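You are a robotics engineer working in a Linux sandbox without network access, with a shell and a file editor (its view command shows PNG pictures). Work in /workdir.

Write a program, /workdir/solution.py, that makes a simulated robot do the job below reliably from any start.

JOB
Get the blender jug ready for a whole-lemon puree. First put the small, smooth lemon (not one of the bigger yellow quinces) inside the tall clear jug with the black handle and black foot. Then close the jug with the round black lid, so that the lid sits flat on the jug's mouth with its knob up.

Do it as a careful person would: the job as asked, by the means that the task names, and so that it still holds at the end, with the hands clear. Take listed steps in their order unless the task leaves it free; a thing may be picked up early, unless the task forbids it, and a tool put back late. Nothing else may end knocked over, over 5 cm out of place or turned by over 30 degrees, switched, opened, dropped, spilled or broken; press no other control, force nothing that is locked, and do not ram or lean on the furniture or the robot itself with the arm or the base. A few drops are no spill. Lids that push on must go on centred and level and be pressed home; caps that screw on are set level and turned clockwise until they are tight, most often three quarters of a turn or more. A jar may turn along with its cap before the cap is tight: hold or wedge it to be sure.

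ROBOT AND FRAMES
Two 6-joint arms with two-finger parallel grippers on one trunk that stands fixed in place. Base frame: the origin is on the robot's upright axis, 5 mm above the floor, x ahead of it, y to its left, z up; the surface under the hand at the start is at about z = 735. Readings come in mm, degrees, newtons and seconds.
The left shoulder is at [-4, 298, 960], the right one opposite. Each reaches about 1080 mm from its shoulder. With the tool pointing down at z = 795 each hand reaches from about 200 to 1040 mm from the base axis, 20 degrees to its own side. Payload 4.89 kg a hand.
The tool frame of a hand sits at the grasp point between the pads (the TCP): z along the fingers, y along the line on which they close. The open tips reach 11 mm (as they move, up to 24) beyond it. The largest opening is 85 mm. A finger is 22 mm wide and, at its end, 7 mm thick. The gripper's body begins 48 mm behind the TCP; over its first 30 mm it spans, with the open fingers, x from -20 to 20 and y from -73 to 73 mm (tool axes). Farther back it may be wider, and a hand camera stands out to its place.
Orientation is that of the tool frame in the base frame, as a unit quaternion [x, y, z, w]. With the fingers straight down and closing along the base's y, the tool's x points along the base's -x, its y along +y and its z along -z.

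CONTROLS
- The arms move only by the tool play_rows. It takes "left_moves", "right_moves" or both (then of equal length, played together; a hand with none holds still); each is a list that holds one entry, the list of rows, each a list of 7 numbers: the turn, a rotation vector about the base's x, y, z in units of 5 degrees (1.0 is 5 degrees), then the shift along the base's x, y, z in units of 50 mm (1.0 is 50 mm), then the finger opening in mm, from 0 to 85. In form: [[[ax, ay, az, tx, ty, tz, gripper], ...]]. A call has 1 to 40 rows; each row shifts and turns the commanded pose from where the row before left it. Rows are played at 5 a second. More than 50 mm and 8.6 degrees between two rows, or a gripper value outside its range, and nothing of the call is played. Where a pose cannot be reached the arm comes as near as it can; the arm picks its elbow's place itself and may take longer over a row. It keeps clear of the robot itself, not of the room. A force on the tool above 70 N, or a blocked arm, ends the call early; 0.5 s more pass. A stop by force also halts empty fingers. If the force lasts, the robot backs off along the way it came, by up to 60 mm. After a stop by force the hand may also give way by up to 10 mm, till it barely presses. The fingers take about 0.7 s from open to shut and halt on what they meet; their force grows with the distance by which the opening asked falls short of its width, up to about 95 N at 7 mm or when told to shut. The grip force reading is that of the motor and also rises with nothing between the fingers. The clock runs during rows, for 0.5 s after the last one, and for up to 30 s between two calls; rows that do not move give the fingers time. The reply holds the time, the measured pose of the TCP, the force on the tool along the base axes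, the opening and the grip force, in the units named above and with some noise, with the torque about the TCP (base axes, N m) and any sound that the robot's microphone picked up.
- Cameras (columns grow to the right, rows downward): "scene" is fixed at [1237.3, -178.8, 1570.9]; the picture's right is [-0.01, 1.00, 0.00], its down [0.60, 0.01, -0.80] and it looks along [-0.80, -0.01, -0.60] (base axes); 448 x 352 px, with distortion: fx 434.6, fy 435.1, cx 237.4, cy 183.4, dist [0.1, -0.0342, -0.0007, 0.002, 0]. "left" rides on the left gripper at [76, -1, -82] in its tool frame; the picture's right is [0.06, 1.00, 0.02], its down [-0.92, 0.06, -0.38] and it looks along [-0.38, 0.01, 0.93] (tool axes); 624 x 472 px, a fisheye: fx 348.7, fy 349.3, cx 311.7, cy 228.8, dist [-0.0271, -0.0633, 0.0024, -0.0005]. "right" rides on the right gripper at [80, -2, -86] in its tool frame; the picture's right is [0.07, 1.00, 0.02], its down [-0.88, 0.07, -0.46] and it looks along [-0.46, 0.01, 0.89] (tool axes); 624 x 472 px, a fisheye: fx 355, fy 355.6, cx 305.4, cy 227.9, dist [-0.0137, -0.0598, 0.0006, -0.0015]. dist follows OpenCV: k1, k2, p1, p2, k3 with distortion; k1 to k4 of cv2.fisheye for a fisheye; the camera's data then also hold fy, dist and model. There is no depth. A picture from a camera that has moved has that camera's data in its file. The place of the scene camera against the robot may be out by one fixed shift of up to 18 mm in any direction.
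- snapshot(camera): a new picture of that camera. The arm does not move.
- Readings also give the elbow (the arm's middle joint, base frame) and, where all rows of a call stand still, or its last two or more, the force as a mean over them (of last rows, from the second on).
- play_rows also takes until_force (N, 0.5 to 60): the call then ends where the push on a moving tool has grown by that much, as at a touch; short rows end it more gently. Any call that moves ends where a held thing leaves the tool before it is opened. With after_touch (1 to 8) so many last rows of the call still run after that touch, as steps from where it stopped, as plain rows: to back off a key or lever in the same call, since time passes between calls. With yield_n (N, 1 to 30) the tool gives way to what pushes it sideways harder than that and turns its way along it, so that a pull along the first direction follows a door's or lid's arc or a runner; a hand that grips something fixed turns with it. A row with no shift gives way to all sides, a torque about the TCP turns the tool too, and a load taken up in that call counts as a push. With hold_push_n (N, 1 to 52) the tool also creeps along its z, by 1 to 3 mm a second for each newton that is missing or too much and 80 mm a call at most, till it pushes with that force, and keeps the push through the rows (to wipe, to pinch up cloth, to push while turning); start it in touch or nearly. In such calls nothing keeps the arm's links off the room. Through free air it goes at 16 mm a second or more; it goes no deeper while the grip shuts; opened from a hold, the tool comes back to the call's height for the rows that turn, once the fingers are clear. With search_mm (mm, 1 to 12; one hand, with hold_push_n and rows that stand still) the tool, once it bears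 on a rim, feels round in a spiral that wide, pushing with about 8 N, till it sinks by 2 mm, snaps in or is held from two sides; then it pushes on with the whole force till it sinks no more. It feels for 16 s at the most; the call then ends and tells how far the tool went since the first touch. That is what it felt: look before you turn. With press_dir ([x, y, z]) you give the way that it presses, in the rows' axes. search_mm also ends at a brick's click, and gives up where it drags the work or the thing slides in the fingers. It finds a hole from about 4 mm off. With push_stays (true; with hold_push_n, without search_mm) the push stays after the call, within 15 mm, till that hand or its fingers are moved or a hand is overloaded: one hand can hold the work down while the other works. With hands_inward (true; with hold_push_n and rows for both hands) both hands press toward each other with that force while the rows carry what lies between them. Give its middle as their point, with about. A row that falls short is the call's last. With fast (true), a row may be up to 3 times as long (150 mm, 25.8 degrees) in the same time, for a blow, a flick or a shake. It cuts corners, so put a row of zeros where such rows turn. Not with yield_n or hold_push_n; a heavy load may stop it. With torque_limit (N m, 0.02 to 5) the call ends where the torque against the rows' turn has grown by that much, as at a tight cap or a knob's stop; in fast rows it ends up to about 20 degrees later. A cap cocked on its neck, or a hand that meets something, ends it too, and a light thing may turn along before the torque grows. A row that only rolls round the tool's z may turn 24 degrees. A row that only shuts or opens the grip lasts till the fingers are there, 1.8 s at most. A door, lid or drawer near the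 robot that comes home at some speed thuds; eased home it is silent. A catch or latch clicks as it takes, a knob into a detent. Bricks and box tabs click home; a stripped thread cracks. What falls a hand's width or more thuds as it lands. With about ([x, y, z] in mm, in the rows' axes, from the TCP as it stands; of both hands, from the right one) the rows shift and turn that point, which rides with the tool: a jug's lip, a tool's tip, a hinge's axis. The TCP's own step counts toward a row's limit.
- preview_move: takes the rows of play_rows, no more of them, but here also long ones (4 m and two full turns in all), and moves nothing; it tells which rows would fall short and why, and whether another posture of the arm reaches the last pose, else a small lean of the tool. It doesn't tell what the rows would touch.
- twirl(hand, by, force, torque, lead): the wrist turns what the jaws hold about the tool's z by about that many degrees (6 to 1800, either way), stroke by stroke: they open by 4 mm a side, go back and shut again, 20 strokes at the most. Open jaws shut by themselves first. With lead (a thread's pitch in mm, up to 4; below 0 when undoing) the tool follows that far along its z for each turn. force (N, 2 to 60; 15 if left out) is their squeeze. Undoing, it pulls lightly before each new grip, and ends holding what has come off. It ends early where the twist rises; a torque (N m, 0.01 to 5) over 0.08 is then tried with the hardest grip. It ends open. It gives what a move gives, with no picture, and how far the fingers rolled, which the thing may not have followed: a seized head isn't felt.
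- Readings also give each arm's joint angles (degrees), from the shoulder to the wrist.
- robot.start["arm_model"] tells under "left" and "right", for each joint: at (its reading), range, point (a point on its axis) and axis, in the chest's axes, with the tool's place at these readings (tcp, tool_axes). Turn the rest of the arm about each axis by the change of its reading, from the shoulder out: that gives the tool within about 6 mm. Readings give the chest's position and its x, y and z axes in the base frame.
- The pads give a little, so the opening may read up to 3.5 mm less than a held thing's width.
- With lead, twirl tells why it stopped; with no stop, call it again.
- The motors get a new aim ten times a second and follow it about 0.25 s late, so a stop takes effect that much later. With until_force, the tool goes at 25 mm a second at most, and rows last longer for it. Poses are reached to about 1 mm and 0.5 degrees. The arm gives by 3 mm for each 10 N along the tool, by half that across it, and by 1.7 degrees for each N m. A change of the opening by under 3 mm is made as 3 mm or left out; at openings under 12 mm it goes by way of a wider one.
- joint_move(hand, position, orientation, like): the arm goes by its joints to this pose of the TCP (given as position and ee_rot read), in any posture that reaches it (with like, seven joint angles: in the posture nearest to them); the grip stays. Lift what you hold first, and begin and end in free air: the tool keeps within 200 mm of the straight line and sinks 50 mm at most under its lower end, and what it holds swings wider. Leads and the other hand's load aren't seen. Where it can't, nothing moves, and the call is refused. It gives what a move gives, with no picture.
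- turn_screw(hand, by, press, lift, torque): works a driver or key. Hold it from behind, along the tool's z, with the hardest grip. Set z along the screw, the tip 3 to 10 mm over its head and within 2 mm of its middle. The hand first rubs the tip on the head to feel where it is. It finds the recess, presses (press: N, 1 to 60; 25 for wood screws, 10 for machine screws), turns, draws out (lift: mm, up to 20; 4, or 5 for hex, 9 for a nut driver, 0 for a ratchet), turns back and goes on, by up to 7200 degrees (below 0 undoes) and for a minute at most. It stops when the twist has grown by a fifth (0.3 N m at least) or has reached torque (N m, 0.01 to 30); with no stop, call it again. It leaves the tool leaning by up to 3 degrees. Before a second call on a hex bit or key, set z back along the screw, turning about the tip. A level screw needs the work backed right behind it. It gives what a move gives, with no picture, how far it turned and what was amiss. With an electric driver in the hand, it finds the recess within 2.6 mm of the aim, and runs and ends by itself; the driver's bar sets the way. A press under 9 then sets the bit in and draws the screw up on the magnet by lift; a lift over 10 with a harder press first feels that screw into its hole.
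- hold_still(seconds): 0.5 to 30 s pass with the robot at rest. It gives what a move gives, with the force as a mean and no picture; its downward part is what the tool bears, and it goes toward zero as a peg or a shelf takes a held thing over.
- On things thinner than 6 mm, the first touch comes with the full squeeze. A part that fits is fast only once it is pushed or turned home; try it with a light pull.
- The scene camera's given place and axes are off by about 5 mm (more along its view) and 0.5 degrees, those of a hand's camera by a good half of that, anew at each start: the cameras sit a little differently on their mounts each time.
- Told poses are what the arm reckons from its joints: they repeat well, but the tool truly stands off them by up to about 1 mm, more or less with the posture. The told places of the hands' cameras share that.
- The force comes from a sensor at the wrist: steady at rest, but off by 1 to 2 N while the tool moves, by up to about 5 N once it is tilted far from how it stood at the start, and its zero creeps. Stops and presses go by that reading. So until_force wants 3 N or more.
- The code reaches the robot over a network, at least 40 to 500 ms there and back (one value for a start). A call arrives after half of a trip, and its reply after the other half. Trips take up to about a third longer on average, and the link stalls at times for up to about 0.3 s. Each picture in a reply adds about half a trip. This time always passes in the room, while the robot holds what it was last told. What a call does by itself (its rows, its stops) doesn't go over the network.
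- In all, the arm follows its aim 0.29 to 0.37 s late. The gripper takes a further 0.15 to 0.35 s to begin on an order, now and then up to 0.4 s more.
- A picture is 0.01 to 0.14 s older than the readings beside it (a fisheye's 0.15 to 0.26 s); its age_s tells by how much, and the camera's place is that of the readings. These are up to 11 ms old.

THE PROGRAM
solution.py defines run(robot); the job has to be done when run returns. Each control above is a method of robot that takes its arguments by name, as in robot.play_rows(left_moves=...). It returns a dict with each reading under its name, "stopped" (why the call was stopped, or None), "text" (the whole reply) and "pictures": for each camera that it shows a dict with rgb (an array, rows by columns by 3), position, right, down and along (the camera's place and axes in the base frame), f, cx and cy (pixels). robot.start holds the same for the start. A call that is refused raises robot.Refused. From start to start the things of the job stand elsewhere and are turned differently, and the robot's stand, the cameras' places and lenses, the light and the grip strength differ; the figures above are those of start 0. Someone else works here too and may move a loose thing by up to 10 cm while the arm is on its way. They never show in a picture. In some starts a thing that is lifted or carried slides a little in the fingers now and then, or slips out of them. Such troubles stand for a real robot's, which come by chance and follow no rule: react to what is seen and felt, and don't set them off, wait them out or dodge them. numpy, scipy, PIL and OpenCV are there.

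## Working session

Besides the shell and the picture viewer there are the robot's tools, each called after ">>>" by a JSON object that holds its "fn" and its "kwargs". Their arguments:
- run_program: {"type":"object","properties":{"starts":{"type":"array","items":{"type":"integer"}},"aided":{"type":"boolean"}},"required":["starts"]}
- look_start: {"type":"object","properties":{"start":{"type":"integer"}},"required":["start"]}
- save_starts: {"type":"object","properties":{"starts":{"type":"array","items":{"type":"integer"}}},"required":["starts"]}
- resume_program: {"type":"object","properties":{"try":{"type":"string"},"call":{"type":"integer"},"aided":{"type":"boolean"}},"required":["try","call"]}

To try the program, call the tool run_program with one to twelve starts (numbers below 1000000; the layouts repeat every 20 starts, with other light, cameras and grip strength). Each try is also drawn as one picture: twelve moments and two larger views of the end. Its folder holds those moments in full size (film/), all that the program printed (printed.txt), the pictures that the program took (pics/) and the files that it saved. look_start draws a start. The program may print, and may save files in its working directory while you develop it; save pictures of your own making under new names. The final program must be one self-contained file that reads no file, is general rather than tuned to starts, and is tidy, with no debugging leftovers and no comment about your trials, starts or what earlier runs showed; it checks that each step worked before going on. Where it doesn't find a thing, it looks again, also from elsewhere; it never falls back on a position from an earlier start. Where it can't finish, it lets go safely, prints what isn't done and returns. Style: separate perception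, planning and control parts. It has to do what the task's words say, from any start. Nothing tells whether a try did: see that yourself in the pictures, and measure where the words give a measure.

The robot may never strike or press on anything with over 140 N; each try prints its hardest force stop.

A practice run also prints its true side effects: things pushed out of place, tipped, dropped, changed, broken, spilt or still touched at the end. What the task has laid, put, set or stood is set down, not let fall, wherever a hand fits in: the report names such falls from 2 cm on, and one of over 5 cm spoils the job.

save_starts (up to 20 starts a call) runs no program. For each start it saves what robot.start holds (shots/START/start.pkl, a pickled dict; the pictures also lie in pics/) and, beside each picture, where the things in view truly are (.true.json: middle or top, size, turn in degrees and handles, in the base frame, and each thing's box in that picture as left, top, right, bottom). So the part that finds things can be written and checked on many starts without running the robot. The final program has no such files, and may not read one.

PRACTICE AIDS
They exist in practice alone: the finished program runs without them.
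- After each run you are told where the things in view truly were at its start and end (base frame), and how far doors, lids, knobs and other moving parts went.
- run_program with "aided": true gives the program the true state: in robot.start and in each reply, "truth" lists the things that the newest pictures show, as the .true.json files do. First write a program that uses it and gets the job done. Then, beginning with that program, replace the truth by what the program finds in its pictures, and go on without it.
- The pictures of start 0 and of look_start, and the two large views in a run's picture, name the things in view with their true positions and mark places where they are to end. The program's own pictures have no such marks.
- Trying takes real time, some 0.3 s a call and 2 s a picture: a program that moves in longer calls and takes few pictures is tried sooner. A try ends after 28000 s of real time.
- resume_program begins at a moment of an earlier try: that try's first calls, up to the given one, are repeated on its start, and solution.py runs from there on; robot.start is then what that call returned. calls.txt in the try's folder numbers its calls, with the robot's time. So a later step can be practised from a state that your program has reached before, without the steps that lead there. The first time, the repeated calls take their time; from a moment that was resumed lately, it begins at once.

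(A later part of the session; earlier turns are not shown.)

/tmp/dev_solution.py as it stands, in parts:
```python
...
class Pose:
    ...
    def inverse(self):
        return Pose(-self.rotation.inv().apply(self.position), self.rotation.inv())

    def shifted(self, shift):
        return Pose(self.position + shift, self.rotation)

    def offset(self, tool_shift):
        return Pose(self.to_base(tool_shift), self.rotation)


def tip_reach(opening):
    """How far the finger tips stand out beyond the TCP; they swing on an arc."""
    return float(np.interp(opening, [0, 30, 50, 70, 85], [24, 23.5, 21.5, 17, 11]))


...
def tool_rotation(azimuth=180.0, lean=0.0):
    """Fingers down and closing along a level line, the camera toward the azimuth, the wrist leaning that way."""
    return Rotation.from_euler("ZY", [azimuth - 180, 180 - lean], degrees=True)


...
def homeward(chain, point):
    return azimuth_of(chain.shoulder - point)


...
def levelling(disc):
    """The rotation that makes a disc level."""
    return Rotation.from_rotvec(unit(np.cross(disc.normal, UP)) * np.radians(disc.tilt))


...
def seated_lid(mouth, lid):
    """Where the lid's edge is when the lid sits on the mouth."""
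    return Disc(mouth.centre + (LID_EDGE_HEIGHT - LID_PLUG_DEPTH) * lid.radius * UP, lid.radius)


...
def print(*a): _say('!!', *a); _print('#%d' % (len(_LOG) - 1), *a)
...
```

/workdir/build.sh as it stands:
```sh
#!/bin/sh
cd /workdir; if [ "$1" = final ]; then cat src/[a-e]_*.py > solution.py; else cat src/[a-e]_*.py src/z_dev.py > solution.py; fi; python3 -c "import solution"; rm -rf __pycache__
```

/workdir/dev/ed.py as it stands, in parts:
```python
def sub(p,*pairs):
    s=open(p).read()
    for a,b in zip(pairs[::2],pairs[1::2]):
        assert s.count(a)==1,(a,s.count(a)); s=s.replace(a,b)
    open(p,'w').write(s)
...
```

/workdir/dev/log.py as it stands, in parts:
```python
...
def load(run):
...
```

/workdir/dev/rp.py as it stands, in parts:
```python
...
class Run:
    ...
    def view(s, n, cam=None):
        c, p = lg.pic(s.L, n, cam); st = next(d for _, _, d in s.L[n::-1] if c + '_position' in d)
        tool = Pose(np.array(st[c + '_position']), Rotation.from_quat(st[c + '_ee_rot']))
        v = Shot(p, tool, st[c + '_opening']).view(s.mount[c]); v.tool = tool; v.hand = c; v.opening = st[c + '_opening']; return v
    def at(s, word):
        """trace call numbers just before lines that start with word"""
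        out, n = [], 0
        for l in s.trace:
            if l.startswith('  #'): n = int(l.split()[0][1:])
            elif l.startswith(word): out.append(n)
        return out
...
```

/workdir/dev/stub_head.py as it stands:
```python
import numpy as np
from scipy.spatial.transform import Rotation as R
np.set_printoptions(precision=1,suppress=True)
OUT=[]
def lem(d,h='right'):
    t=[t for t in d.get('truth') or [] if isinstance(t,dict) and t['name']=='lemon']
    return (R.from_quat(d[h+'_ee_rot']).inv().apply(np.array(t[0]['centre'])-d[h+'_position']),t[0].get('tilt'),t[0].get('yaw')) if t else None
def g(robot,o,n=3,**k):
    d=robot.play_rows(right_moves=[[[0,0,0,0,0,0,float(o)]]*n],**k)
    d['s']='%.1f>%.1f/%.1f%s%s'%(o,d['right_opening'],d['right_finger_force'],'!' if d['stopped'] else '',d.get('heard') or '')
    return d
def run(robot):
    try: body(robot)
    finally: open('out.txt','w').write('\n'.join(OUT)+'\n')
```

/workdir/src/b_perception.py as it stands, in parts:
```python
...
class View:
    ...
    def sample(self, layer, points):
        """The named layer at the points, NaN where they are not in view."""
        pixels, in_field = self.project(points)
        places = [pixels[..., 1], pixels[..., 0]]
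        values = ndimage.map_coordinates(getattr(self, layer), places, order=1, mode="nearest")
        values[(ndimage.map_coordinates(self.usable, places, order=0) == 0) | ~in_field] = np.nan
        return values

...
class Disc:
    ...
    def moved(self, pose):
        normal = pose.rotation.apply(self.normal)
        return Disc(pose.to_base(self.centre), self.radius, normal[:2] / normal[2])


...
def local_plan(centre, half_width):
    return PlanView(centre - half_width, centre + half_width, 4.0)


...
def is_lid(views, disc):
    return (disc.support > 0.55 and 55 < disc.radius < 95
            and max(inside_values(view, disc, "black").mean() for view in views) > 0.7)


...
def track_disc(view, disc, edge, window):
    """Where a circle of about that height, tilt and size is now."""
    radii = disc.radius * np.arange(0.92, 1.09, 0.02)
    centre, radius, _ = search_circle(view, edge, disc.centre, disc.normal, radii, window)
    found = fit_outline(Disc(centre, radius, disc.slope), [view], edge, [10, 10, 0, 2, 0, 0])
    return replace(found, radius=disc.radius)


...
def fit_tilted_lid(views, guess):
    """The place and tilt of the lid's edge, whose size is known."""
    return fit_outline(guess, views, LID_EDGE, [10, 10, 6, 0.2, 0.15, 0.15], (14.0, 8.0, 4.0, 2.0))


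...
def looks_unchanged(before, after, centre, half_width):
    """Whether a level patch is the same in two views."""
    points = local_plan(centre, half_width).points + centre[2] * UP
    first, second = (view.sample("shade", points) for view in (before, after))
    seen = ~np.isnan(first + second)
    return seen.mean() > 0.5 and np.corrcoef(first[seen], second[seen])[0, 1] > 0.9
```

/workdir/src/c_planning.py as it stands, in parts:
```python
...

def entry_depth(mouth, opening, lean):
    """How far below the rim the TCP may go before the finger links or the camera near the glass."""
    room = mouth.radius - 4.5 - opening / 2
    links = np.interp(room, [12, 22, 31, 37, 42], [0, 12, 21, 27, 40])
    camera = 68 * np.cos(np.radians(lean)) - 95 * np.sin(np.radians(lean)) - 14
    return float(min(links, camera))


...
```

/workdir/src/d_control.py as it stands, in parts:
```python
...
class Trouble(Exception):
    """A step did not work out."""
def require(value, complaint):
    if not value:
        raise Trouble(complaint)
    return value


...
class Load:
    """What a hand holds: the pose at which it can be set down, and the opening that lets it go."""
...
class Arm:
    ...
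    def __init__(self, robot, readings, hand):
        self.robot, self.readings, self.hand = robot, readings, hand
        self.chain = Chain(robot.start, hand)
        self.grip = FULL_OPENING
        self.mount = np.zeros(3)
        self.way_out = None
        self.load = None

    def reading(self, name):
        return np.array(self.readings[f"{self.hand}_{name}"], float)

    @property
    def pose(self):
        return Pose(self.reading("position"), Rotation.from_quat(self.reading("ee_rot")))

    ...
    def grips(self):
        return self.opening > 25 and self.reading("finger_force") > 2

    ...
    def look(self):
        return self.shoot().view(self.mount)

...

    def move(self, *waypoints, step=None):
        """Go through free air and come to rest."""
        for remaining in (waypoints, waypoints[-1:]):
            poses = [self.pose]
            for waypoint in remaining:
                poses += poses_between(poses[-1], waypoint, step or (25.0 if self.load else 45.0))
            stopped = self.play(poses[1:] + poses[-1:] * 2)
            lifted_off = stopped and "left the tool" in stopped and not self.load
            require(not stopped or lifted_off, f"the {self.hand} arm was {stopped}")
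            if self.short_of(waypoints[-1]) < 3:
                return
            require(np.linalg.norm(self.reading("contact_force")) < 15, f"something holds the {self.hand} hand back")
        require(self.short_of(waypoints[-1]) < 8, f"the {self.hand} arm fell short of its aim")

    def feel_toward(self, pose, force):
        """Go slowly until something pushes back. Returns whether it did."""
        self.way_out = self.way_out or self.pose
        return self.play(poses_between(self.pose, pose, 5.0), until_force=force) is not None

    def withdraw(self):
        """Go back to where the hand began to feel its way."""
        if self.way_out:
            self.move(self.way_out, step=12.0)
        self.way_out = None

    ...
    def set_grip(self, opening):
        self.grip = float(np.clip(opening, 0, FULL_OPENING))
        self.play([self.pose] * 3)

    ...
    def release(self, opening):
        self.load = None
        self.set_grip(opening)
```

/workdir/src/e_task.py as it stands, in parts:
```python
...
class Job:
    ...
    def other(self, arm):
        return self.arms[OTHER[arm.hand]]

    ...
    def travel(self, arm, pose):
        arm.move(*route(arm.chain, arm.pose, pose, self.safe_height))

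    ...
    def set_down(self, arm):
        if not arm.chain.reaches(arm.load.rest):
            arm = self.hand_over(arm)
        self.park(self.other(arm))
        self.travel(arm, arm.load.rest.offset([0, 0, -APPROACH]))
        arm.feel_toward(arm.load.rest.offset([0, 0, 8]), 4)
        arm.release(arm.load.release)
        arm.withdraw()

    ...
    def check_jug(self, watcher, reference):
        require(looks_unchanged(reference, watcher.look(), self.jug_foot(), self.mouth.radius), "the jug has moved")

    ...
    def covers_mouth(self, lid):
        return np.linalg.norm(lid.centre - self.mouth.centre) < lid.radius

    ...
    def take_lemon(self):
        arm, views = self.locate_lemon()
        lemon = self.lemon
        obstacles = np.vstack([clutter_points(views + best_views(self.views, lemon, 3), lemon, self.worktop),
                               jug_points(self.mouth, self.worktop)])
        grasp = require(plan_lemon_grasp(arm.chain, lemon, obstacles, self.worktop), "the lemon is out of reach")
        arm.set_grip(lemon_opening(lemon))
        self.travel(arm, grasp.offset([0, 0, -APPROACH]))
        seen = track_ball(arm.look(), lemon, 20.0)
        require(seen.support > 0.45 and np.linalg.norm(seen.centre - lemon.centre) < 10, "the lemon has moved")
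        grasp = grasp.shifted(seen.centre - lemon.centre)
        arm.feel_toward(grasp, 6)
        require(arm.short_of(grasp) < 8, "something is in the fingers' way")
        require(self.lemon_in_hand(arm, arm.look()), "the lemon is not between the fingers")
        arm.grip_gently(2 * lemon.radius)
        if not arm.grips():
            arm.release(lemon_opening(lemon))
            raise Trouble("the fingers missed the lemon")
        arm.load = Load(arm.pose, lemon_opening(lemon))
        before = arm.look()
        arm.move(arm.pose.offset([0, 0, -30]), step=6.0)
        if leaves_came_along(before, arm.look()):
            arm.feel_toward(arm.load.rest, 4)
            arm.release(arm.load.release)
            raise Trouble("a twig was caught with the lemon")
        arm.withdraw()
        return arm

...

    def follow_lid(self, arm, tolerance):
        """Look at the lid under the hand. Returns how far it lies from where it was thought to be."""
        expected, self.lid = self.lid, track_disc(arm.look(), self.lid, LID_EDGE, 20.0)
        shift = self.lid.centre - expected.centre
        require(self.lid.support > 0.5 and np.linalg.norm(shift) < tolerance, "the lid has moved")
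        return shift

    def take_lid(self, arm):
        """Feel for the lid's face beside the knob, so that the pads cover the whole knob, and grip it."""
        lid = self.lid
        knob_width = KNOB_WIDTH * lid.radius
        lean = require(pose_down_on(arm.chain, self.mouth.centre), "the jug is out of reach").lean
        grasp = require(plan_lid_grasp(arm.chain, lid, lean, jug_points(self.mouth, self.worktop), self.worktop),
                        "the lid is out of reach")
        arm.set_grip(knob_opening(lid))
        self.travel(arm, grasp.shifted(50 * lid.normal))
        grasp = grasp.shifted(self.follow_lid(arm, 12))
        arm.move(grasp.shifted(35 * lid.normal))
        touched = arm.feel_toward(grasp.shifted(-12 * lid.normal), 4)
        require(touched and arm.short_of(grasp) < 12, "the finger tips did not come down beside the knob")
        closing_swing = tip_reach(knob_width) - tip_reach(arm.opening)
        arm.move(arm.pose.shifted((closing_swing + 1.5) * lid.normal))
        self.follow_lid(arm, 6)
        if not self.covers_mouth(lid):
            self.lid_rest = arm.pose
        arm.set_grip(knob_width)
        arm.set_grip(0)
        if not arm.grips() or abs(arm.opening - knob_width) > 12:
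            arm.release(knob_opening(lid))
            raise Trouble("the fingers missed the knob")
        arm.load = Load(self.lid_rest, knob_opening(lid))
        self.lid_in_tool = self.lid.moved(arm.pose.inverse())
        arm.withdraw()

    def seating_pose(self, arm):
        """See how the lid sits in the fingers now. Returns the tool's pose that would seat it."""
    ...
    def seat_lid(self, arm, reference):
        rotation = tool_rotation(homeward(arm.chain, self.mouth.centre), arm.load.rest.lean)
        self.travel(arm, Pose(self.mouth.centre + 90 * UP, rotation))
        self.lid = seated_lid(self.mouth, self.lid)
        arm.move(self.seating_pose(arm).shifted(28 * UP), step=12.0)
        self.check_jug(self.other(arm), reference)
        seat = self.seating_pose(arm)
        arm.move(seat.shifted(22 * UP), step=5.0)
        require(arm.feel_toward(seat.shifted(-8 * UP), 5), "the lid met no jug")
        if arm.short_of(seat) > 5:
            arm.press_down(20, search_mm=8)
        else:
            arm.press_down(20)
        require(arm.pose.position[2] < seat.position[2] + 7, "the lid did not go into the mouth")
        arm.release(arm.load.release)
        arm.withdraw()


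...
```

>>> {"fn": "resume_program", "kwargs": {"try": "047_start221", "call": 78, "aided": true}}

```text
start 221: the program ran to its end; ended at 198 s after 15 calls; force stops 0; side effects: none; picture: runs/049_start221/film.png
truly, at the start (base frame, mm): lemon middle [983.0, -331.0, 759.0], turned -93.0 degrees; blender jug middle [904.0, 205.0, 834.0], turned 178.0 degrees; blender lid middle [668.0, 297.0, 748.0], turned 174.0 degrees; soap dispenser pump middle [704.0, 492.0, 882.0], slid to -0.0 (shut 0.0, open 13.0); jar lid middle [672.0, 41.0, 845.0], turned -157.0 degrees
truly, at the end (base frame, mm): lemon middle [939.0, 181.0, 787.0], turned 118.0 degrees; blender jug middle [904.0, 204.0, 834.0], turned 178.0 degrees; blender lid middle [673.0, 318.0, 748.0], turned 176.0 degrees; jar lid middle [672.0, 41.0, 845.0], turned -157.0 degrees; mallow flower middle [730.0, -194.0, 787.0], turned -93.0 degrees; evening primrose flower middle [700.0, -208.0, 798.0], turned -91.0 degrees; pink rose middle [672.0, -172.0, 801.0], turned -93.0 degrees; oval grater middle [833.0, -170.0, 749.0], turned -105.0 degrees; crumpled tissue middle [943.0, -193.0, 758.0]; soap dispenser pump middle [704.0, 492.0, 882.0], slid to -0.0 (shut 0.0, open 13.0); red rose middle [651.0, -208.0, 803.0], turned -93.0 degrees; chopping board middle [879.0, -133.0, 733.0], turned -86.0 degrees; mint sprig middle [737.0, -204.0, 768.0], turned -95.0 degrees; thyme sprig middle [754.0, -238.0, 763.0], turned -93.0 degrees; lemon balm sprig middle [729.0, -241.0, 774.0], turned -92.0 degrees; measuring jug middle [1002.0, 410.0, 798.0], turned 104.0 degrees
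truly, parts that move: soap dispenser pump slides from 0 (shut) to 13 (open) mm: -0 at the start, -0 to -0 on the way, -0 at the end; spray button slides from 0 (shut) to 5 (open) mm: -0 at the start, -0 to -0 on the way, -0 at the end
[668.2, 296.6, 777.1] 54.0 75.2 ([668.0, 297.0, 748.0], array([ 6.7, -0.2, 28.3]), 0, 175.0) None
[667.8, 296.7, 868.0] 14.4 0.1 ([673.0, 318.0, 748.0], array([ 25.9,  19.7, 117.6]), 0, 176.0) None
[667.5, 296.5, 958.5] 0.0 60.3 ([673.0, 318.0, 748.0], array([ 46.1,  18.2, 205.8]), 0, 176.0) None
[667.8, 296.4, 1049.2] 0.0 60.1 ([673.0, 318.0, 748.0], array([ 66.9,  16.6, 294.1]), 0, 176.0) None
[667.9, 296.4, 1139.5] 0.0 60.0 ([673.0, 318.0, 748.0], array([ 87.4,  14.9, 382. ]), 0, 176.0) None
[733.6, 273.1, 1138.9] 0.0 60.0 ([673.0, 318.0, 748.0], array([153.4,  25.4, 366.5]), 0, 176.0) None
[798.8, 249.6, 1139.0] 0.0 59.6 ([673.0, 318.0, 748.0], array([220.9,  36.8, 351. ]), 0, 176.0) None
[864.9, 225.9, 1139.8] 0.0 59.4 ([673.0, 318.0, 748.0], array([288.6,  48.4, 336.4]), 0, 176.0) None
```

```bash
cd /workdir && cat > dev/body_r.py <<'E'
def lid(d,h='left'):
    t=[t for t in d.get('truth') or [] if isinstance(t,dict) and t['name']=='blender lid']
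    return (R.from_quat(d[h+'_ee_rot']).inv().apply(np.array(t[0]['centre'])-d[h+'_position']),t[0].get('tilt'),t[0].get('yaw')) if t else None
def body(robot):
    s=dict(robot.start)
    def show():
        st=s['stopped'],s.get('heard'); s.update(robot.snapshot(camera='left')); print(s['left_position'],s['left_opening'],s['left_finger_force'],s['left_contact_force'],lid(s),st)
    show()
    p=np.array(s['left_position'])
    for k in range(2):
        s.update(robot.play_rows(left_moves=[[[0,0,0,0,0,(1139.5-p[2])/50/14,0]]*7])); show()
    d=np.array([931-p[0],203-p[1]])/50/12
    for k in range(3):
        s.update(robot.play_rows(left_moves=[[[0,0,0,d[0],d[1],0,0]]*3])); show()
E
cat dev/stub_head.py dev/body_r.py > solution.py
```

```text
(no output)
```

>>> {"fn": "resume_program", "kwargs": {"try": "047_start221", "call": 79, "aided": true}}

```text
start 221: the program ran to its end; ended at 198 s after 11 calls; force stops 0; side effects: blender lid on the floor; blender lid was dropped, not set down; picture: runs/050_start221/film.png
truly, at the start (base frame, mm): lemon middle [983.0, -331.0, 759.0], turned -93.0 degrees; blender jug middle [904.0, 205.0, 834.0], turned 178.0 degrees; blender lid middle [668.0, 297.0, 748.0], turned 174.0 degrees; soap dispenser pump middle [704.0, 492.0, 882.0], slid to -0.0 (shut 0.0, open 13.0); jar lid middle [672.0, 41.0, 845.0], turned -157.0 degrees
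truly, at the end (base frame, mm): lemon middle [946.0, 179.0, 787.0], turned 119.0 degrees; blender jug middle [912.0, 202.0, 834.0], turned 180.0 degrees; blender lid middle [338.0, -188.0, 31.0], turned -60.0 degrees; jar lid middle [672.0, 41.0, 845.0], turned -157.0 degrees; mallow flower middle [730.0, -194.0, 787.0], turned -93.0 degrees; evening primrose flower middle [700.0, -208.0, 798.0], turned -91.0 degrees; pink rose middle [672.0, -172.0, 801.0], turned -93.0 degrees; oval grater middle [833.0, -170.0, 749.0], turned -105.0 degrees; crumpled tissue middle [943.0, -193.0, 758.0]; soap dispenser pump middle [704.0, 492.0, 882.0], slid to -0.0 (shut 0.0, open 13.0); red rose middle [651.0, -208.0, 803.0], turned -93.0 degrees; mint sprig middle [737.0, -204.0, 768.0], turned -95.0 degrees; chopping board middle [879.0, -133.0, 733.0], turned -86.0 degrees; thyme sprig middle [754.0, -238.0, 763.0], turned -93.0 degrees; lemon balm sprig middle [729.0, -241.0, 774.0], turned -92.0 degrees; measuring jug middle [1002.0, 410.0, 798.0], turned 104.0 degrees
truly, parts that move: soap dispenser pump slides from 0 (shut) to 13 (open) mm: -0 at the start, -0 to -0 on the way, -0 at the end; lid safety pin slides from 0 (shut) to 5 (open) mm: -0 at the start, -0 to -0 on the way, -0 at the end
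[666.4, 295.7, 803.3] 54.0 75.2 [0.9, 0.2, -1.6] (array([ 7.1, -0.2, 28.4]), 0, 175.0) (None, None)
[665.6, 295.7, 971.3] 53.6 74.5 [0.8, 0.2, -1.9] (array([ 7.3, -0.2, 28.4]), 1, 180.0) (None, None)
[666.4, 295.7, 1139.0] 52.4 75.1 [1.2, 0.5, -1.8] (array([ 8.6, -0.3, 34.9]), 1, -175.0) (None, None)
[732.3, 272.4, 1139.2] 52.4 74.5 [0.8, 0.2, -1.5] (array([ 8.6,  0. , 35.2]), 1, -175.0) (None, None)
[798.5, 249.2, 1139.0] 11.2 1.5 [0.9, 0.1, 0.3] (array([ 577.3, -256.2,  660.9]), 49, 62.0) ('stopped in row 3 (left hand): the held thing left the tool; the commanded pose is now the measured one', 'thud, thud')
[864.9, 225.6, 1139.2] 0.0 53.6 [0.7, 0.0, -0.5] (array([ 703.4, -520.2,  963.1]), 5, -35.0) (None, 'thud')
```

```bash
cd /workdir/dev; cat log.py | head -30; cat > s1.py <<'E'
import glob,pickle,numpy as np,os
from scipy.spatial.transform import Rotation as R
np.set_printoptions(precision=1,suppress=True,linewidth=200)
import sys
name=sys.argv[1]
for f in sorted(glob.glob('/workdir/runs/*/log.pkl')):
    try: L=pickle.load(open(f,'rb'))
    except Exception as e: continue
    if not isinstance(L,list) or not L or len(L[0])!=3: continue
    st={};last=None;held=None;out=[]
    for i,(n,kw,d) in enumerate(L):
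        st.update(d)
        t=[t for t in d.get('truth') or [] if isinstance(t,dict) and t['name']==name]
        if n=='play_rows':
            h='left' if 'left_moves' in kw else 'right'
            g=kw[h+'_moves'][0][0][6]
            on=(st[h+'_opening']>35 and st[h+'_finger_force']>2 and ((g==0) if name!='lemon' else (g>0 and st[h+'_opening']>g+1)))
            if on and not held and last is not None and np.linalg.norm(np.array(last['centre'])-st[h+'_position'])<60:
                held=h;t0=st['t'];p0=R.from_quat(st[h+'_ee_rot']).inv().apply(np.array(last['centre'])-st[h+'_position']);out.append('| #%d o%.1f z%.1f'%(i,st[h+'_opening'],p0[2]))
            elif held==h and not on:
                out.append('END %.0fs%s'%(st['t']-t0,' LOST' if st[h+'_opening']<35 or 'left the' in str(d['stopped']) else ''));held=None
        if t:
            last=t[0]
            if held and n=='snapshot':
                p=R.from_quat(st[held+'_ee_rot']).inv().apply(np.array(last['centre'])-st[held+'_position']); out.append('%.0f'%np.linalg.norm(p-p0))
    if out: print(f.split('/')[-2],' '.join(out))
E
python s1.py 'blender lid'
```

```text
import pickle,glob,cv2,numpy as np
def load(run):
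    L=pickle.load(open(f'/workdir/runs/{run}/log.pkl','rb'))
    fs=[f for f in sorted(glob.glob(f'/workdir/runs/{run}/pics/*.png')) if '/000_' not in f]; i=0
    for name,kw,d in L:
        for c,p in d['pictures'].items():
            if name=='start': p['file']=f'/workdir/runs/{run}/pics/000_{c}.png'
            elif i<len(fs):
                assert fs[i].endswith(c+'.png'); p['file']=fs[i]; i+=1
    return L
def pic(L,n,cam=None):
    d=L[n][2]; c=cam or list(d['pictures'])[0]; p=dict(d['pictures'][c]); p['rgb']=cv2.imread(p['file'])[...,::-1].copy(); return c,p
if __name__=='__main__':
    import sys,os
    out,cols=sys.argv[1],int(sys.argv[2]); ims=[]; sc=float(os.environ.get('SC',0.7))
    if os.path.exists(out): os.remove(out)
    for a in sys.argv[3:]:
        run,ns=a.split(':'); L=load(run)
        for n in ns.split(','):
            im=cv2.resize(pic(L,int(n))[1]['rgb'][...,::-1],(int(624*sc),int(472*sc)),interpolation=cv2.INTER_AREA); cv2.putText(im,f'{run}:{n}',(3,12),0,.45,(0,255,255),1); ims.append(im)
    while len(ims)%cols: ims.append(np.zeros_like(ims[0]))
    cv2.imwrite(out,np.vstack([np.hstack(ims[i:i+cols]) for i in range(0,len(ims),cols)]),[1,92])
008_start20 | #107 o55.6 z26.7 1 1 1 END 21s
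008_start21 | #122 o52.7 z28.6 END 3s LOST | #164 o52.4 z28.5 END 2s LOST | #198 o52.4 z28.8 END 2s LOST | #240 o52.4 z28.5 END 1s LOST
008_start22 | #92 o53.6 z26.4 1 1 1 END 20s
013_start21 | #101 o54.1 z27.9 1 1 1 END 19s
013_start23 | #87 o46.7 z27.1 1 1 1 END 21s
015_start23 | #94 o48.3 z27.2 1 0 0 END 21s
015_start24 | #94 o55.1 z26.6 1 1 1 END 20s
015_start25 | #101 o53.9 z25.5 1 1 1 END 19s
015_start28 | #75 o48.9 z27.2 1 1 1 END 20s
015_start34 | #61 o48.3 z27.9 1 1 1 1 1 1 1 1 1 1 1 1 END 60s
015_start38 | #63 o52.8 z25.5 1 1 1 1 1 1 1 1 1 1 1 1 END 68s
016_start21 | #76 o54.1 z27.9 1 1 1 END 20s
016_start25 | #103 o54.8 z25.3 2 1 1 END 19s
016_start38 | #104 o52.8 z25.6 1 1 1 END 22s
016_start39 | #99 o47.4 z27.1 0 1 1 END 22s
017_start26 | #73 o53.2 z26.8 1 0 0 END 22s
017_start27 | #105 o49.6 z27.9 1 1 1 END 21s
017_start29 | #93 o52.7 z26.7 2 1 1 END 24s
017_start30 | #99 o47.5 z29.1 1 1 1 END 19s
017_start31 | #104 o50.0 z28.1 0 1 1 END 20s
017_start32 | #79 o49.1 z27.8 0 1 1 END 20s
017_start33 | #67 o47.3 z28.0 1 1 1 END 19s
017_start35 | #66 o53.1 z26.6 1 1 1 END 22s
017_start36 | #66 o53.0 z26.4 1 1 1 END 18s
017_start37 | #126 o49.7 z27.3 2 1 1 END 25s
018_start37 | #105 o49.0 z28.3 1 1 1 END 24s
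018_start40 | #84 o55.7 z26.3 1 0 0 END 23s
018_start41 | #80 o54.0 z28.1 1 1 1 END 22s
018_start42 | #105 o54.0 z25.4 10 10 10 END 23s
018_start44 | #72 o55.1 z26.0 1 1 1 END 22s
018_start49 | #71 o52.8 z26.9 6 6 6 END 23s
018_start53 | #143 o47.2 z27.7 5 5 5 END 25s
018_start56 | #71 o53.2 z25.7 1 1 1 END 20s
019_start101 | #79 o54.1 z27.9 1 1 1 END 21s
019_start121 | #111 o53.2 z28.2 1 1 1 END 21s
019_start61 | #81 o54.1 z27.7 2 2 2 END 20s
019_start81 | #93 o53.9 z28.4 END 1s LOST | #133 o53.9 z28.1 END 1s LOST | #164 o53.9 z27.9 1 1 1 END 20s
021_start202 | #100 o55.1 z25.8 1 6 6 END 20s
021_start205 | #68 o54.9 z25.9 END 2s LOST | #108 o54.9 z26.1 7 7 7 END 20s
023_start202 | #101 o54.7 z26.9 1 1 1 END 20s
023_start204 | #69 o54.4 z27.7 2 2 2 END 24s
023_start30 | #101 o48.7 z28.6 1 1 1 END 21s
023_start33 | #69 o47.3 z28.3 1 1 1 END 20s
041_start1001 | #78 o54.1 z29.1 1 0 0 END 23s
041_start1005 | #67 o55.2 z27.4 1 1 1 END 22s
041_start1008 | #99 o47.5 z27.7 1 1 1 END 24s
041_start1021 | #78 o54.1 z28.5 END 5s LOST | #119 o54.1 z28.5 END 2s LOST | #151 o54.1 z29.1 2 2 2 END 23s
041_start1053 | #100 o47.6 z29.4 1 1 1 END 19s
041_start1056 | #132 o53.3 z26.9 1 1 1 END 22s
041_start1068 | #100 o48.0 z26.7 6 6 6 END 20s
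041_start1069 | #67 o52.8 z28.0 0 1 0 END 23s
041_start2 | #67 o54.3 z27.9 END 4s LOST | #108 o55.1 z27.4 END 3s LOST | #140 o55.1 z27.4 END 4s LOST | #180 o55.1 z27.8 1 1 1 END 24s
041_start213 | #107 o47.2 z28.1 1 1 1 END 20s
044_start1001 | #78 o54.1 z29.0 1 1 1 END 23s
044_start1011 | #67 o49.3 z28.7 1 0 0 END 23s
044_start1016 | #101 o52.8 z26.9 1 1 1 END 23s
044_start1021 | #99 o54.1 z28.7 END 2s LOST | #132 o54.1 z28.4 END 4s LOST | #172 o52.4 z28.5 END 2s LOST | #204 o52.4 z29.1 2 2 2 END 23s
044_start1046 | #67 o53.2 z28.1 1 1 1 END 22s
044_start1050 | #99 o48.6 z28.7 1 0 0 0 1 0 0 1 1 1 END 56s
044_start1066 | #67 o53.2 z27.9 1 1 1 END 21s
044_start1074 | #67 o48.3 z27.4 1 1 1 END 22s
044_start213 | #69 o47.2 z28.1 1 1 1 END 21s
044_start215 | #67 o53.3 z27.8 1 1 0 END 21s
046_start1001 | #78 o54.1 z28.8 1 0 0 END 23s
046_start1016 | #67 o53.2 z26.4 0 1 1 END 23s
046_start1021 | #78 o54.1 z28.9 END 2s LOST | #119 o54.1 z28.5 END 4s LOST | #151 o54.1 z28.7 1 1 1 END 23s
046_start25 | #67 o54.8 z26.8 0 0 0 END 20s
046_start38 | #67 o53.2 z26.6 1 0 0 END 23s
046_start61 | #78 o54.1 z28.7 1 1 1 END 21s
```

```bash
cd /workdir/dev && python s1.py lemon | awk '{s="";for(i=1;i<=NF;i++){s=s" "$i}; print s}' | grep -E "LOST| ([4-9]|[1-9][0-9]) " | cut -c1-220; grep -H "~moved blender jug" ../runs/*/trace.txt | cut -c1-120 | head -20; grep -H "left the tool" ../runs/*/trace.txt | cut -c9-110 | head -40
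```

```text
 013_start21 | #26 o58.8 z8.9 1 1 3 END 28s | #43 o61.5 z-45.6 60 END 7s
 015_start25 | #26 o58.1 z11.7 3 3 5 4 END 29s
 016_start21 | #27 o58.8 z5.1 0 1 5 END 27s
 017_start37 | #53 o52.9 z7.4 0 1 END 6s LOST | #86 o52.9 z5.1 0 0 1 1 0 1 1 END 36s
 018_start40 | #27 o62.1 z4.9 END 2s | #29 o60.0 z5.1 END 2s | #31 o58.4 z5.7 1 5 5 5 5 5 5 4 4 4 5 4 END 62s
 018_start44 | #28 o60.7 z4.9 END 2s | #30 o60.7 z5.0 END 1s | #32 o60.3 z5.1 0 1 4 5 5 5 4 END 31s
 018_start53 | #28 o52.8 z6.6 END 2s | #30 o51.9 z7.1 1 1 END 7s LOST | #71 o51.9 z5.5 0 END 3s LOST | #103 o50.8 z7.3 0 1 1 1 1 1 1 END 35s
 019_start81 | #40 o59.5 z4.9 0 0 1 1 END 29s | #54 o63.7 z6.7 3 4 4 7 6 END 32s
 041_start1021 | #26 o57.6 z7.6 1 1 2 2 END 29s | #39 o60.0 z7.7 4 4 4 4 5 END 32s
 041_start1056 | #26 o57.6 z8.0 0 1 1 2 1 2 2 1 1 1 2 2 4 4 4 4 4 4 9 10 9 10 11 11 11 11 11 10 13 13 13 13 12 13 13 13 13 END 174s
 041_start2 | #26 o59.3 z6.8 1 7 7 6 8 END 33s
 041_start213 | #27 o50.8 z6.9 1 END 3s LOST | #66 o50.8 z6.3 0 0 8 7 7 7 8 END 30s
 044_start1011 | #26 o54.0 z6.3 7 6 6 6 6 6 6 END 34s
 044_start1021 | #26 o58.5 z6.6 0 1 2 2 16 17 16 16 16 16 18 18 END 80s | #59 o62.4 z8.0 1 1 1 1 1 END 34s
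 044_start1066 | #26 o57.3 z7.8 0 1 2 2 2 4 5 END 30s
 044_start213 | #27 o52.0 z9.2 3 3 4 3 3 3 3 END 33s
 046_start1021 | #26 o57.6 z6.9 1 1 5 5 END 30s | #39 o61.2 z8.6 2 2 2 2 2 END 34s
008_start21/trace.txt:  #124 l [688.2 237.2 921.6] F [-0.8, -0.9, -0.2] o 0 26.5 1.4  stopped in row 6
008_start21/trace.txt:!! Trouble: the left arm was stopped: stopped in row 6 (left hand): the held thi
008_start21/trace.txt:  #165 l [683.3 224.8 805.9] F [-0.5, 0.0, -0.1] o 0 41.5 0.9  stopped in row 5 
008_start21/trace.txt:!! Trouble: the left arm was stopped: stopped in row 5 (left hand): the held thi
008_start21/trace.txt:  #199 l [683.5 195.4 803.6] F [-0.7, 0.3, -0.3] o 0 38.8 1.4  stopped in row 5 
008_start21/trace.txt:!! Trouble: the left arm was stopped: stopped in row 5 (left hand): the held thi
008_start21/trace.txt:  #241 l [678.1 182.9 804.5] F [-0.2, 0.2, -0.6] o 0 38.4 1.8  stopped in row 5 
008_start21/trace.txt:!! Trouble: the left arm was stopped: stopped in row 5 (left hand): the held thi
016_start25/trace.txt:  #65 l [467.8 220.1 780.5] F [0.2, -0.1, -1.1] o 74 73.9 0.1  stopped in row 3 
016_start25/trace.txt:!! Trouble: the left arm was stopped in row 3 (left hand): the held thing left t
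017_start29/trace.txt:  #43 r [ 454.5   49.7 1068.7] F [0.7, 0.2, -2.0] o 56 57.2 6.4  stopped in row 
017_start29/trace.txt:!! Trouble: the right arm was stopped in row 9 (right hand): the held thing left
017_start32/trace.txt:  #38 r [ 697.7 -417.1  709.9] F [-0.2, 1.1, 1.2] o 53 53.8 2.5  stopped in row 
017_start37/trace.txt:  #57 r [ 696.3 -372.5  889. ] F [-0.1, 2.3, 0.4] o 50 49.7 0.1  stopped in row 
018_start40/trace.txt:  #27 r [ 663.3 -490.3  771.4] F [0.4, 0.2, 0.4] o 60 62.1 2.1  stopped in row 3
018_start40/trace.txt:  #33 r [ 661.3 -488.4  780.7] F [-0.1, 0.1, -1.4] o 57 59.1 7.5  stopped in row
018_start40/trace.txt:!! Trouble: the right arm was stopped in row 2 (right hand): the held thing left
018_start49/trace.txt:  #27 r [ 751.2 -421.5  835. ] F [0.7, 0.5, -0.2] o 57 62.7 1.7  stopped in row 
018_start53/trace.txt:  #34 r [ 753.3 -233.4  850.4] F [1.0, -0.4, 0.7] o 50 50.0 0.1  stopped in row 
018_start53/trace.txt:  #73 r [ 755.6 -221.4  805.8] F [-0.3, 0.2, -0.2] o 51 50.4 0.0  stopped in row
018_start53/trace.txt:  #102 r [ 761.  -225.1  776. ] F [0.3, -0.5, 0.6] o 51 54.0 0.1  stopped in row
018_start56/trace.txt:  #27 r [ 779.7 -416.3  860.5] F [0.3, -0.4, -1.1] o 57 58.0 3.6  stopped in row
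018_start61/trace.txt:  #41 l [ 638.7    6.6 1165. ] F [1.0, 0.4, -1.1] o 61 62.4 5.1  stopped in row 
018_start61/trace.txt:  #43 l [ 637.9    6.7 1164.5] F [0.4, 0.8, -0.7] o 60 60.4 0.0  stopped in row 
019_start81/trace.txt:  #94 l [666.8 296.7 805.3] F [-1.2, 1.3, -1.7] o 0 42.7 0.1  stopped in row 5 (
019_start81/trace.txt:  #134 l [665.  295.4 804.9] F [-1.2, 0.7, -0.7] o 0 42.7 0.0  stopped in row 5 
021_start205/trace.txt:  #69 l [467.1 219.  812.5] F [0.1, -0.1, -0.4] o 0 44.0 0.0  stopped in row 5 
041_start1021/trace.txt:  #80 l [ 664.7  296.2 1035.1] F [-0.8, 0.6, -0.2] o 0 0.0 2.1  stopped in row
041_start1021/trace.txt:  #120 l [668.8 289.8 805.3] F [-0.4, 0.1, -0.3] o 0 12.4 1.8  stopped in row 
041_start1056/trace.txt:  #128 l [516.3 247.3 865.2] F [-0.5, -0.2, 0.6] o 72 72.0 0.0  stopped in row
041_start2/trace.txt:  #69 l [410.8 324.9 943.9] F [0.8, -0.2, 0.1] o 0 42.9 1.7  stopped in row 5 (le
041_start2/trace.txt:  #110 l [415.9 330.4 919.2] F [0.2, 0.1, 0.3] o 0 0.0 1.7  stopped in row 4 (lef
041_start2/trace.txt:  #142 l [ 420.6  331.9 1024. ] F [-0.2, -0.8, -1.1] o 0 0.4 1.5  stopped in row 
041_start213/trace.txt:  #29 r [ 788.2 -260.3  794.8] F [-0.4, -0.6, -1.6] o 47 47.5 0.1  stopped in r
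044_start1016/trace.txt:  #26 r [ 779.9 -413.3  859. ] F [-0.9, -0.2, 0.9] o 55 55.5 1.2  stopped in r
044_start1016/trace.txt:  #27 r [ 779.5 -412.9  859.1] F [-0.7, 0.2, 1.3] o 52 59.3 2.0  stopped in ro
044_start1021/trace.txt:  #100 l [665.7 297.  806.2] F [-0.4, 0.7, -0.1] o 0 42.8 0.0  stopped in row 
044_start1021/trace.txt:  #134 l [664.6 300.5 933.3] F [-0.5, 0.7, -0.2] o 0 3.2 2.1  stopped in row 6
044_start1021/trace.txt:  #173 l [666.4 298.5 804.9] F [-0.9, 0.8, -0.4] o 0 41.1 1.0  stopped in row 
046_start1021/trace.txt:  #79 l [665.7 296.6 806.5] F [-0.7, 0.5, 0.0] o 0 42.8 0.0  stopped in row 5 
```

```bash
cd /workdir && ./build.sh && cd dev; cat t1.py | head -20; cat data.py | head -40; cat > s2.py <<'E'
from rp import *
import glob,re
def corr(a,b,c,hw,shift=(0,0,0),hp=0):
    pts=local_plan(c,hw).points+c[2]*UP
    f,s=a.sample('shade',pts),b.sample('shade',pts+shift)
    if hp:
        f,s=[x-ndimage.gaussian_filter(np.nan_to_num(x,nan=np.nanmean(x)),hp) for x in (f,s)]
    k=~np.isnan(f+s); return k.mean(),np.corrcoef(f[k],s[k])[0,1]
rows=[]
for d in sorted(glob.glob('../runs/0[124]*/trace.txt')):
    run=d.split('/')[-2]
    if run<'018': continue
    try: r=Run(run)
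    except Exception as e: print(run,e); continue
    ch=r.at('looks_unchanged')
    for n in ch:
        v=r.view(n); ref=max(i for i in r.snaps if i<n and i not in ch and r.L[i][1]['camera']==v.hand)
        t=[t for _,_,dd in r.L[:n] for t in dd.get('truth') or [] if isinstance(t,dict) and t['name']=='blender jug']
        if not t: continue
        t=t[-1];p=np.array(t['centre'],float);a=np.radians(t['yaw']); p-=(t['size'][0]-t['size'][1]*1.025)/2*np.array([np.cos(a),np.sin(a),0]); p[2]=r.z0+FOOT_HEIGHT*r.R
        a=r.view(ref);hw=.94*r.R
        rows.append((corr(a,v,p,hw)[1],run,n,corr(a,v,p,hw)[0],corr(a,v,p,hw,(10,0,0))[1],corr(a,v,p,hw,hp=3)[1],corr(a,v,p,hw,(5,0,0),3)[1],corr(a,v,p,hw,(10,0,0),3)[1]))
rows.sort()
print(len(rows))
for x in rows[:10]+sorted(rows,key=lambda x:x[5])[:5]+sorted(rows,key=lambda x:x[3])[:3]: print('%.3f %s %d seen %.2f shift10 %.2f | hp %.3f sh5 %.2f sh10 %.2f'%x)
E
python s2.py
```

```text
import sys,time,glob; sys.path.insert(0,'/workdir/dev')
from data import *
exec(''.join(open(f).read() for f in sorted(glob.glob('/workdir/src/[a-e]_*.py'))))
np.set_printoptions(precision=1,suppress=True)
import pickle,glob,json,numpy as np
def truth(n):
    d={}
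    for c in ('scene','left','right'):
        for t in json.load(open(f'/workdir/shots/{n%20}/pics/000_{c}.true.json'))['things']: d[t['name']]=t
    J=d['blender jug']; a=np.radians(J['yaw'])
    p=np.array(J['centre'])-(J['size'][0]-J['size'][1]*1.025)/2*np.array([np.cos(a),np.sin(a),0]); p[2]=J['foot_top_z'][1]
    return dict(jug=p,jr=J['size'][1]/2,z0=J['foot_top_z'][0],lid=np.array(d['blender lid']['centre']),lr=d['blender lid']['size'][1]/2,lemon=np.array(d['lemon']['centre']),r=d['lemon']['size'][0]/2,s=J['size'][2]/220)
def snaps(run,tag):
    return [(f.split('_')[-2],pickle.load(open(f,'rb'))) for f in sorted(glob.glob(f'/workdir/runs/{run}/snap*_{tag}.pkl'))]
def start(n): return pickle.load(open(f'/workdir/shots/{n}/start.pkl','rb'))
S6=[1,2,3,4,8,11,13,15,18,19]
133
0.892 044_start1050 104 seen 1.00 shift10 0.58 | hp 0.938 sh5 0.64 sh10 0.30
0.957 018_start37 110 seen 1.00 shift10 0.62 | hp 0.946 sh5 0.64 sh10 0.26
0.964 041_start1053 105 seen 1.00 shift10 0.56 | hp 0.985 sh5 0.63 sh10 0.23
0.980 044_start1011 72 seen 1.00 shift10 0.56 | hp 0.987 sh5 0.59 sh10 0.18
0.981 044_start1016 106 seen 1.00 shift10 0.56 | hp 0.986 sh5 0.61 sh10 0.21
0.991 023_start204 74 seen 1.00 shift10 0.64 | hp 0.984 sh5 0.71 sh10 0.36
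0.993 023_start202 106 seen 1.00 shift10 0.68 | hp 0.990 sh5 0.70 sh10 0.31
0.993 023_start30 106 seen 1.00 shift10 0.64 | hp 0.993 sh5 0.67 sh10 0.29
0.993 023_start33 74 seen 1.00 shift10 0.66 | hp 0.995 sh5 0.68 sh10 0.27
0.994 041_start1021 156 seen 1.00 shift10 0.68 | hp 0.988 sh5 0.72 sh10 0.32
0.892 044_start1050 104 seen 1.00 shift10 0.58 | hp 0.938 sh5 0.64 sh10 0.30
0.957 018_start37 110 seen 1.00 shift10 0.62 | hp 0.946 sh5 0.64 sh10 0.26
0.991 023_start204 74 seen 1.00 shift10 0.64 | hp 0.984 sh5 0.71 sh10 0.36
0.964 041_start1053 105 seen 1.00 shift10 0.56 | hp 0.985 sh5 0.63 sh10 0.23
0.981 044_start1016 106 seen 1.00 shift10 0.56 | hp 0.986 sh5 0.61 sh10 0.21
0.892 044_start1050 104 seen 1.00 shift10 0.58 | hp 0.938 sh5 0.64 sh10 0.30
0.957 018_start37 110 seen 1.00 shift10 0.62 | hp 0.946 sh5 0.64 sh10 0.26
0.964 041_start1053 105 seen 1.00 shift10 0.56 | hp 0.985 sh5 0.63 sh10 0.23
```

```bash
cd /workdir/dev && cat ed.py && cat > /tmp/e1.py <<'E'
from ed import *
sub(B,"[0, 1] > 0.9","[0, 1] > 0.82")
sub(C,'''def entry_depth(''','''def seating_pose(chain, mouth, lid_in_tool, lean):
    """The tool's pose in which the lid that it holds sits level on the mouth."""
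    rough = Pose(seated_lid(mouth, lid_in_tool).centre, tool_rotation(homeward(chain, mouth.centre), lean))
    return Pose(rough.position, levelling(lid_in_tool.moved(rough)) * rough.rotation).offset(-lid_in_tool.centre)


def entry_depth(''')
sub(D,"def move(self, *waypoints, step=None):","def move(self, *waypoints, step=45.0):",
 "waypoint, step or (25.0 if self.load else 45.0))","waypoint, step)",
 '''        self.load = None
        self.set_grip(opening)
''','''        self.load = None
        self.set_grip(opening)

    def put_down(self, pose):
        """Lower the load toward a pose until it rests, and let go."""
        self.feel_toward(pose, 4)
        self.release(self.load.release)
''')
sub(E,'''        arm.feel_toward(arm.load.rest.offset([0, 0, 8]), 4)
        arm.release(arm.load.release)
''','''        arm.put_down(arm.load.rest.offset([0, 0, 8]))
''','''            arm.feel_toward(arm.load.rest, 4)
            arm.release(arm.load.release)
''','''            arm.put_down(arm.load.rest)
''')
s=open(E).read()
a=s.index("        arm.move(arm.pose.shifted((closing_swing + 1.5)"); b=s.index("        require(arm.feel_toward(seat.shifted(-8 * UP), 5)")
s=s[:a]+'''        arm.move(arm.pose.shifted((closing_swing + 0.5) * lid.normal))
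        self.lift_lid(arm)

    def lift_lid(self, arm):
        """Grip the knob and raise the lid a little. It is put back unless it sits as firmly as it was taken."""
        grasp, opening, knob_width = arm.pose, arm.grip, KNOB_WIDTH * self.lid.radius
        self.lid_in_tool = self.lid.moved(grasp.inverse())
        require(np.linalg.norm(self.see_lid_in_tool(arm)) < 8, "the lid has moved")
        if not self.covers_mouth(self.lid):
            self.lid_rest = grasp
        arm.set_grip(knob_width)
        arm.set_grip(0)
        if not arm.grips() or abs(arm.opening - knob_width) > 12:
            arm.release(opening)
            raise Trouble("the fingers missed the knob")
        arm.load = Load(self.lid_rest, opening)
        arm.withdraw()
        if self.see_lid_in_tool(arm)[2] > 3:
            arm.put_down(grasp)
            raise Trouble("the lid slid in the fingers")

    def see_lid_in_tool(self, arm):
        """See how the lid sits between the fingers. Returns how far (tool axes) it has shifted there."""
        view, expected = arm.look(), self.lid_in_tool
        seen = fit_tilted_lid([view], expected.moved(arm.pose))
        require(is_lid([view], seen), "the lid is not to be seen between the fingers")
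        self.lid_in_tool = seen.moved(arm.pose.inverse())
        return self.lid_in_tool.centre - expected.centre

    def seat_lid(self, arm, reference):
        lean = arm.load.rest.lean
        self.travel(arm, seating_pose(arm.chain, self.mouth, self.lid_in_tool, lean).shifted(36 * UP))
        self.lid = seated_lid(self.mouth, self.lid)
        self.check_jug(self.other(arm), reference)
        self.see_lid_in_tool(arm)
        seat = seating_pose(arm.chain, self.mouth, self.lid_in_tool, lean)
        arm.move(seat.shifted(22 * UP), step=8.0)
'''+s[b:]
open(E,'w').write(s)
s=open(E).read()
a=s.index("    def follow_lid("); b=s.index("    def take_lid(")
s=s[:a]+s[b:]
open(E,'w').write(s)
sub(E,'''        grasp = grasp.shifted(self.follow_lid(arm, 12))
''','''        self.lid = track_disc(arm.look(), lid, LID_EDGE, 20.0)
        shift = self.lid.centre - lid.centre
        require(self.lid.support > 0.5 and np.linalg.norm(shift) < 12, "the lid has moved")
        grasp = grasp.shifted(shift)
''','''        knob_width = KNOB_WIDTH * lid.radius
        lean =''','''        lean =''',"tip_reach(knob_width) - tip_reach(arm.opening)","tip_reach(KNOB_WIDTH * lid.radius) - tip_reach(arm.opening)",
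"so that the pads cover the whole knob, and grip it.","so that the pads cover the whole knob, and lift the lid.")
E
cp /tmp/e1.py e_tmp.py && python e_tmp.py && cd .. && ./build.sh && sed -n '/def close_jug/,/^def run/p' src/e_task.py; awk 'length>120' src/[a-e]_*.py
```

```text
def sub(p,*pairs):
    s=open(p).read()
    for a,b in zip(pairs[::2],pairs[1::2]):
        assert s.count(a)==1,(a,s.count(a)); s=s.replace(a,b)
    open(p,'w').write(s)
def between(p,a,b):
    s=open(p).read(); i=s.index(a); return s[i:s.index(b,i)]
A,B,C,D,E=['/workdir/src/'+f+'.py' for f in 'a_head b_perception c_planning d_control e_task'.split()]
    def close_jug(self):
        arm = self.laden_arm() or self.choose_arm(self.lid.centre, self.mouth.centre)
        watcher, reference = self.other(arm), None
        if not arm.load:
            self.measure_lid(arm)
            if sits_flat(self.lid, self.mouth):
                return
            if not self.covers_mouth(self.lid):
                require(self.locate_jug(arm), "the lemon is not in the jug")
                reference = self.watch_jug(watcher, self.lid.centre)
            self.take_lid(arm)
        if reference is None:
            self.park(arm)
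            require(self.locate_jug(watcher), "the lemon is not in the jug")
            reference = self.watch_jug(watcher)
        self.seat_lid(arm, reference)
        self.measure_lid(arm)
        require(sits_flat(self.lid, self.mouth), "the lid does not sit flat")

    def take_lid(self, arm):
        """Feel for the lid's face beside the knob, so that the pads cover the whole knob, and lift the lid."""
        lid = self.lid
        lean = require(pose_down_on(arm.chain, self.mouth.centre), "the jug is out of reach").lean
        grasp = require(plan_lid_grasp(arm.chain, lid, lean, jug_points(self.mouth, self.worktop), self.worktop),
                        "the lid is out of reach")
        arm.set_grip(knob_opening(lid))
        self.travel(arm, grasp.shifted(50 * lid.normal))
        self.lid = track_disc(arm.look(), lid, LID_EDGE, 20.0)
        shift = self.lid.centre - lid.centre
        require(self.lid.support > 0.5 and np.linalg.norm(shift) < 12, "the lid has moved")
        grasp = grasp.shifted(shift)
        arm.move(grasp.shifted(35 * lid.normal))
        touched = arm.feel_toward(grasp.shifted(-12 * lid.normal), 4)
        require(touched and arm.short_of(grasp) < 12, "the finger tips did not come down beside the knob")
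        closing_swing = tip_reach(KNOB_WIDTH * lid.radius) - tip_reach(arm.opening)
        arm.move(arm.pose.shifted((closing_swing + 0.5) * lid.normal))
        self.lift_lid(arm)

    def lift_lid(self, arm):
        """Grip the knob and raise the lid a little. It is put back unless it sits as firmly as it was taken."""
        grasp, opening, knob_width = arm.pose, arm.grip, KNOB_WIDTH * self.lid.radius
        self.lid_in_tool = self.lid.moved(grasp.inverse())
        require(np.linalg.norm(self.see_lid_in_tool(arm)) < 8, "the lid has moved")
        if not self.covers_mouth(self.lid):
            self.lid_rest = grasp
        arm.set_grip(knob_width)
        arm.set_grip(0)
        if not arm.grips() or abs(arm.opening - knob_width) > 12:
            arm.release(opening)
            raise Trouble("the fingers missed the knob")
        arm.load = Load(self.lid_rest, opening)
        arm.withdraw()
        if self.see_lid_in_tool(arm)[2] > 3:
            arm.put_down(grasp)
            raise Trouble("the lid slid in the fingers")

    def see_lid_in_tool(self, arm):
        """See how the lid sits between the fingers. Returns how far (tool axes) it has shifted there."""
        view, expected = arm.look(), self.lid_in_tool
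        seen = fit_tilted_lid([view], expected.moved(arm.pose))
        require(is_lid([view], seen), "the lid is not to be seen between the fingers")
        self.lid_in_tool = seen.moved(arm.pose.inverse())
        return self.lid_in_tool.centre - expected.centre

    def seat_lid(self, arm, reference):
        lean = arm.load.rest.lean
        self.travel(arm, seating_pose(arm.chain, self.mouth, self.lid_in_tool, lean).shifted(36 * UP))
        self.lid = seated_lid(self.mouth, self.lid)
        self.check_jug(self.other(arm), reference)
        self.see_lid_in_tool(arm)
        seat = seating_pose(arm.chain, self.mouth, self.lid_in_tool, lean)
        arm.move(seat.shifted(22 * UP), step=8.0)
        require(arm.feel_toward(seat.shifted(-8 * UP), 5), "the lid met no jug")
        if arm.short_of(seat) > 5:
            arm.press_down(20, search_mm=8)
        else:
            arm.press_down(20)
        require(arm.pose.position[2] < seat.position[2] + 7, "the lid did not go into the mouth")
        arm.release(arm.load.release)
        arm.withdraw()


def run(robot):
```

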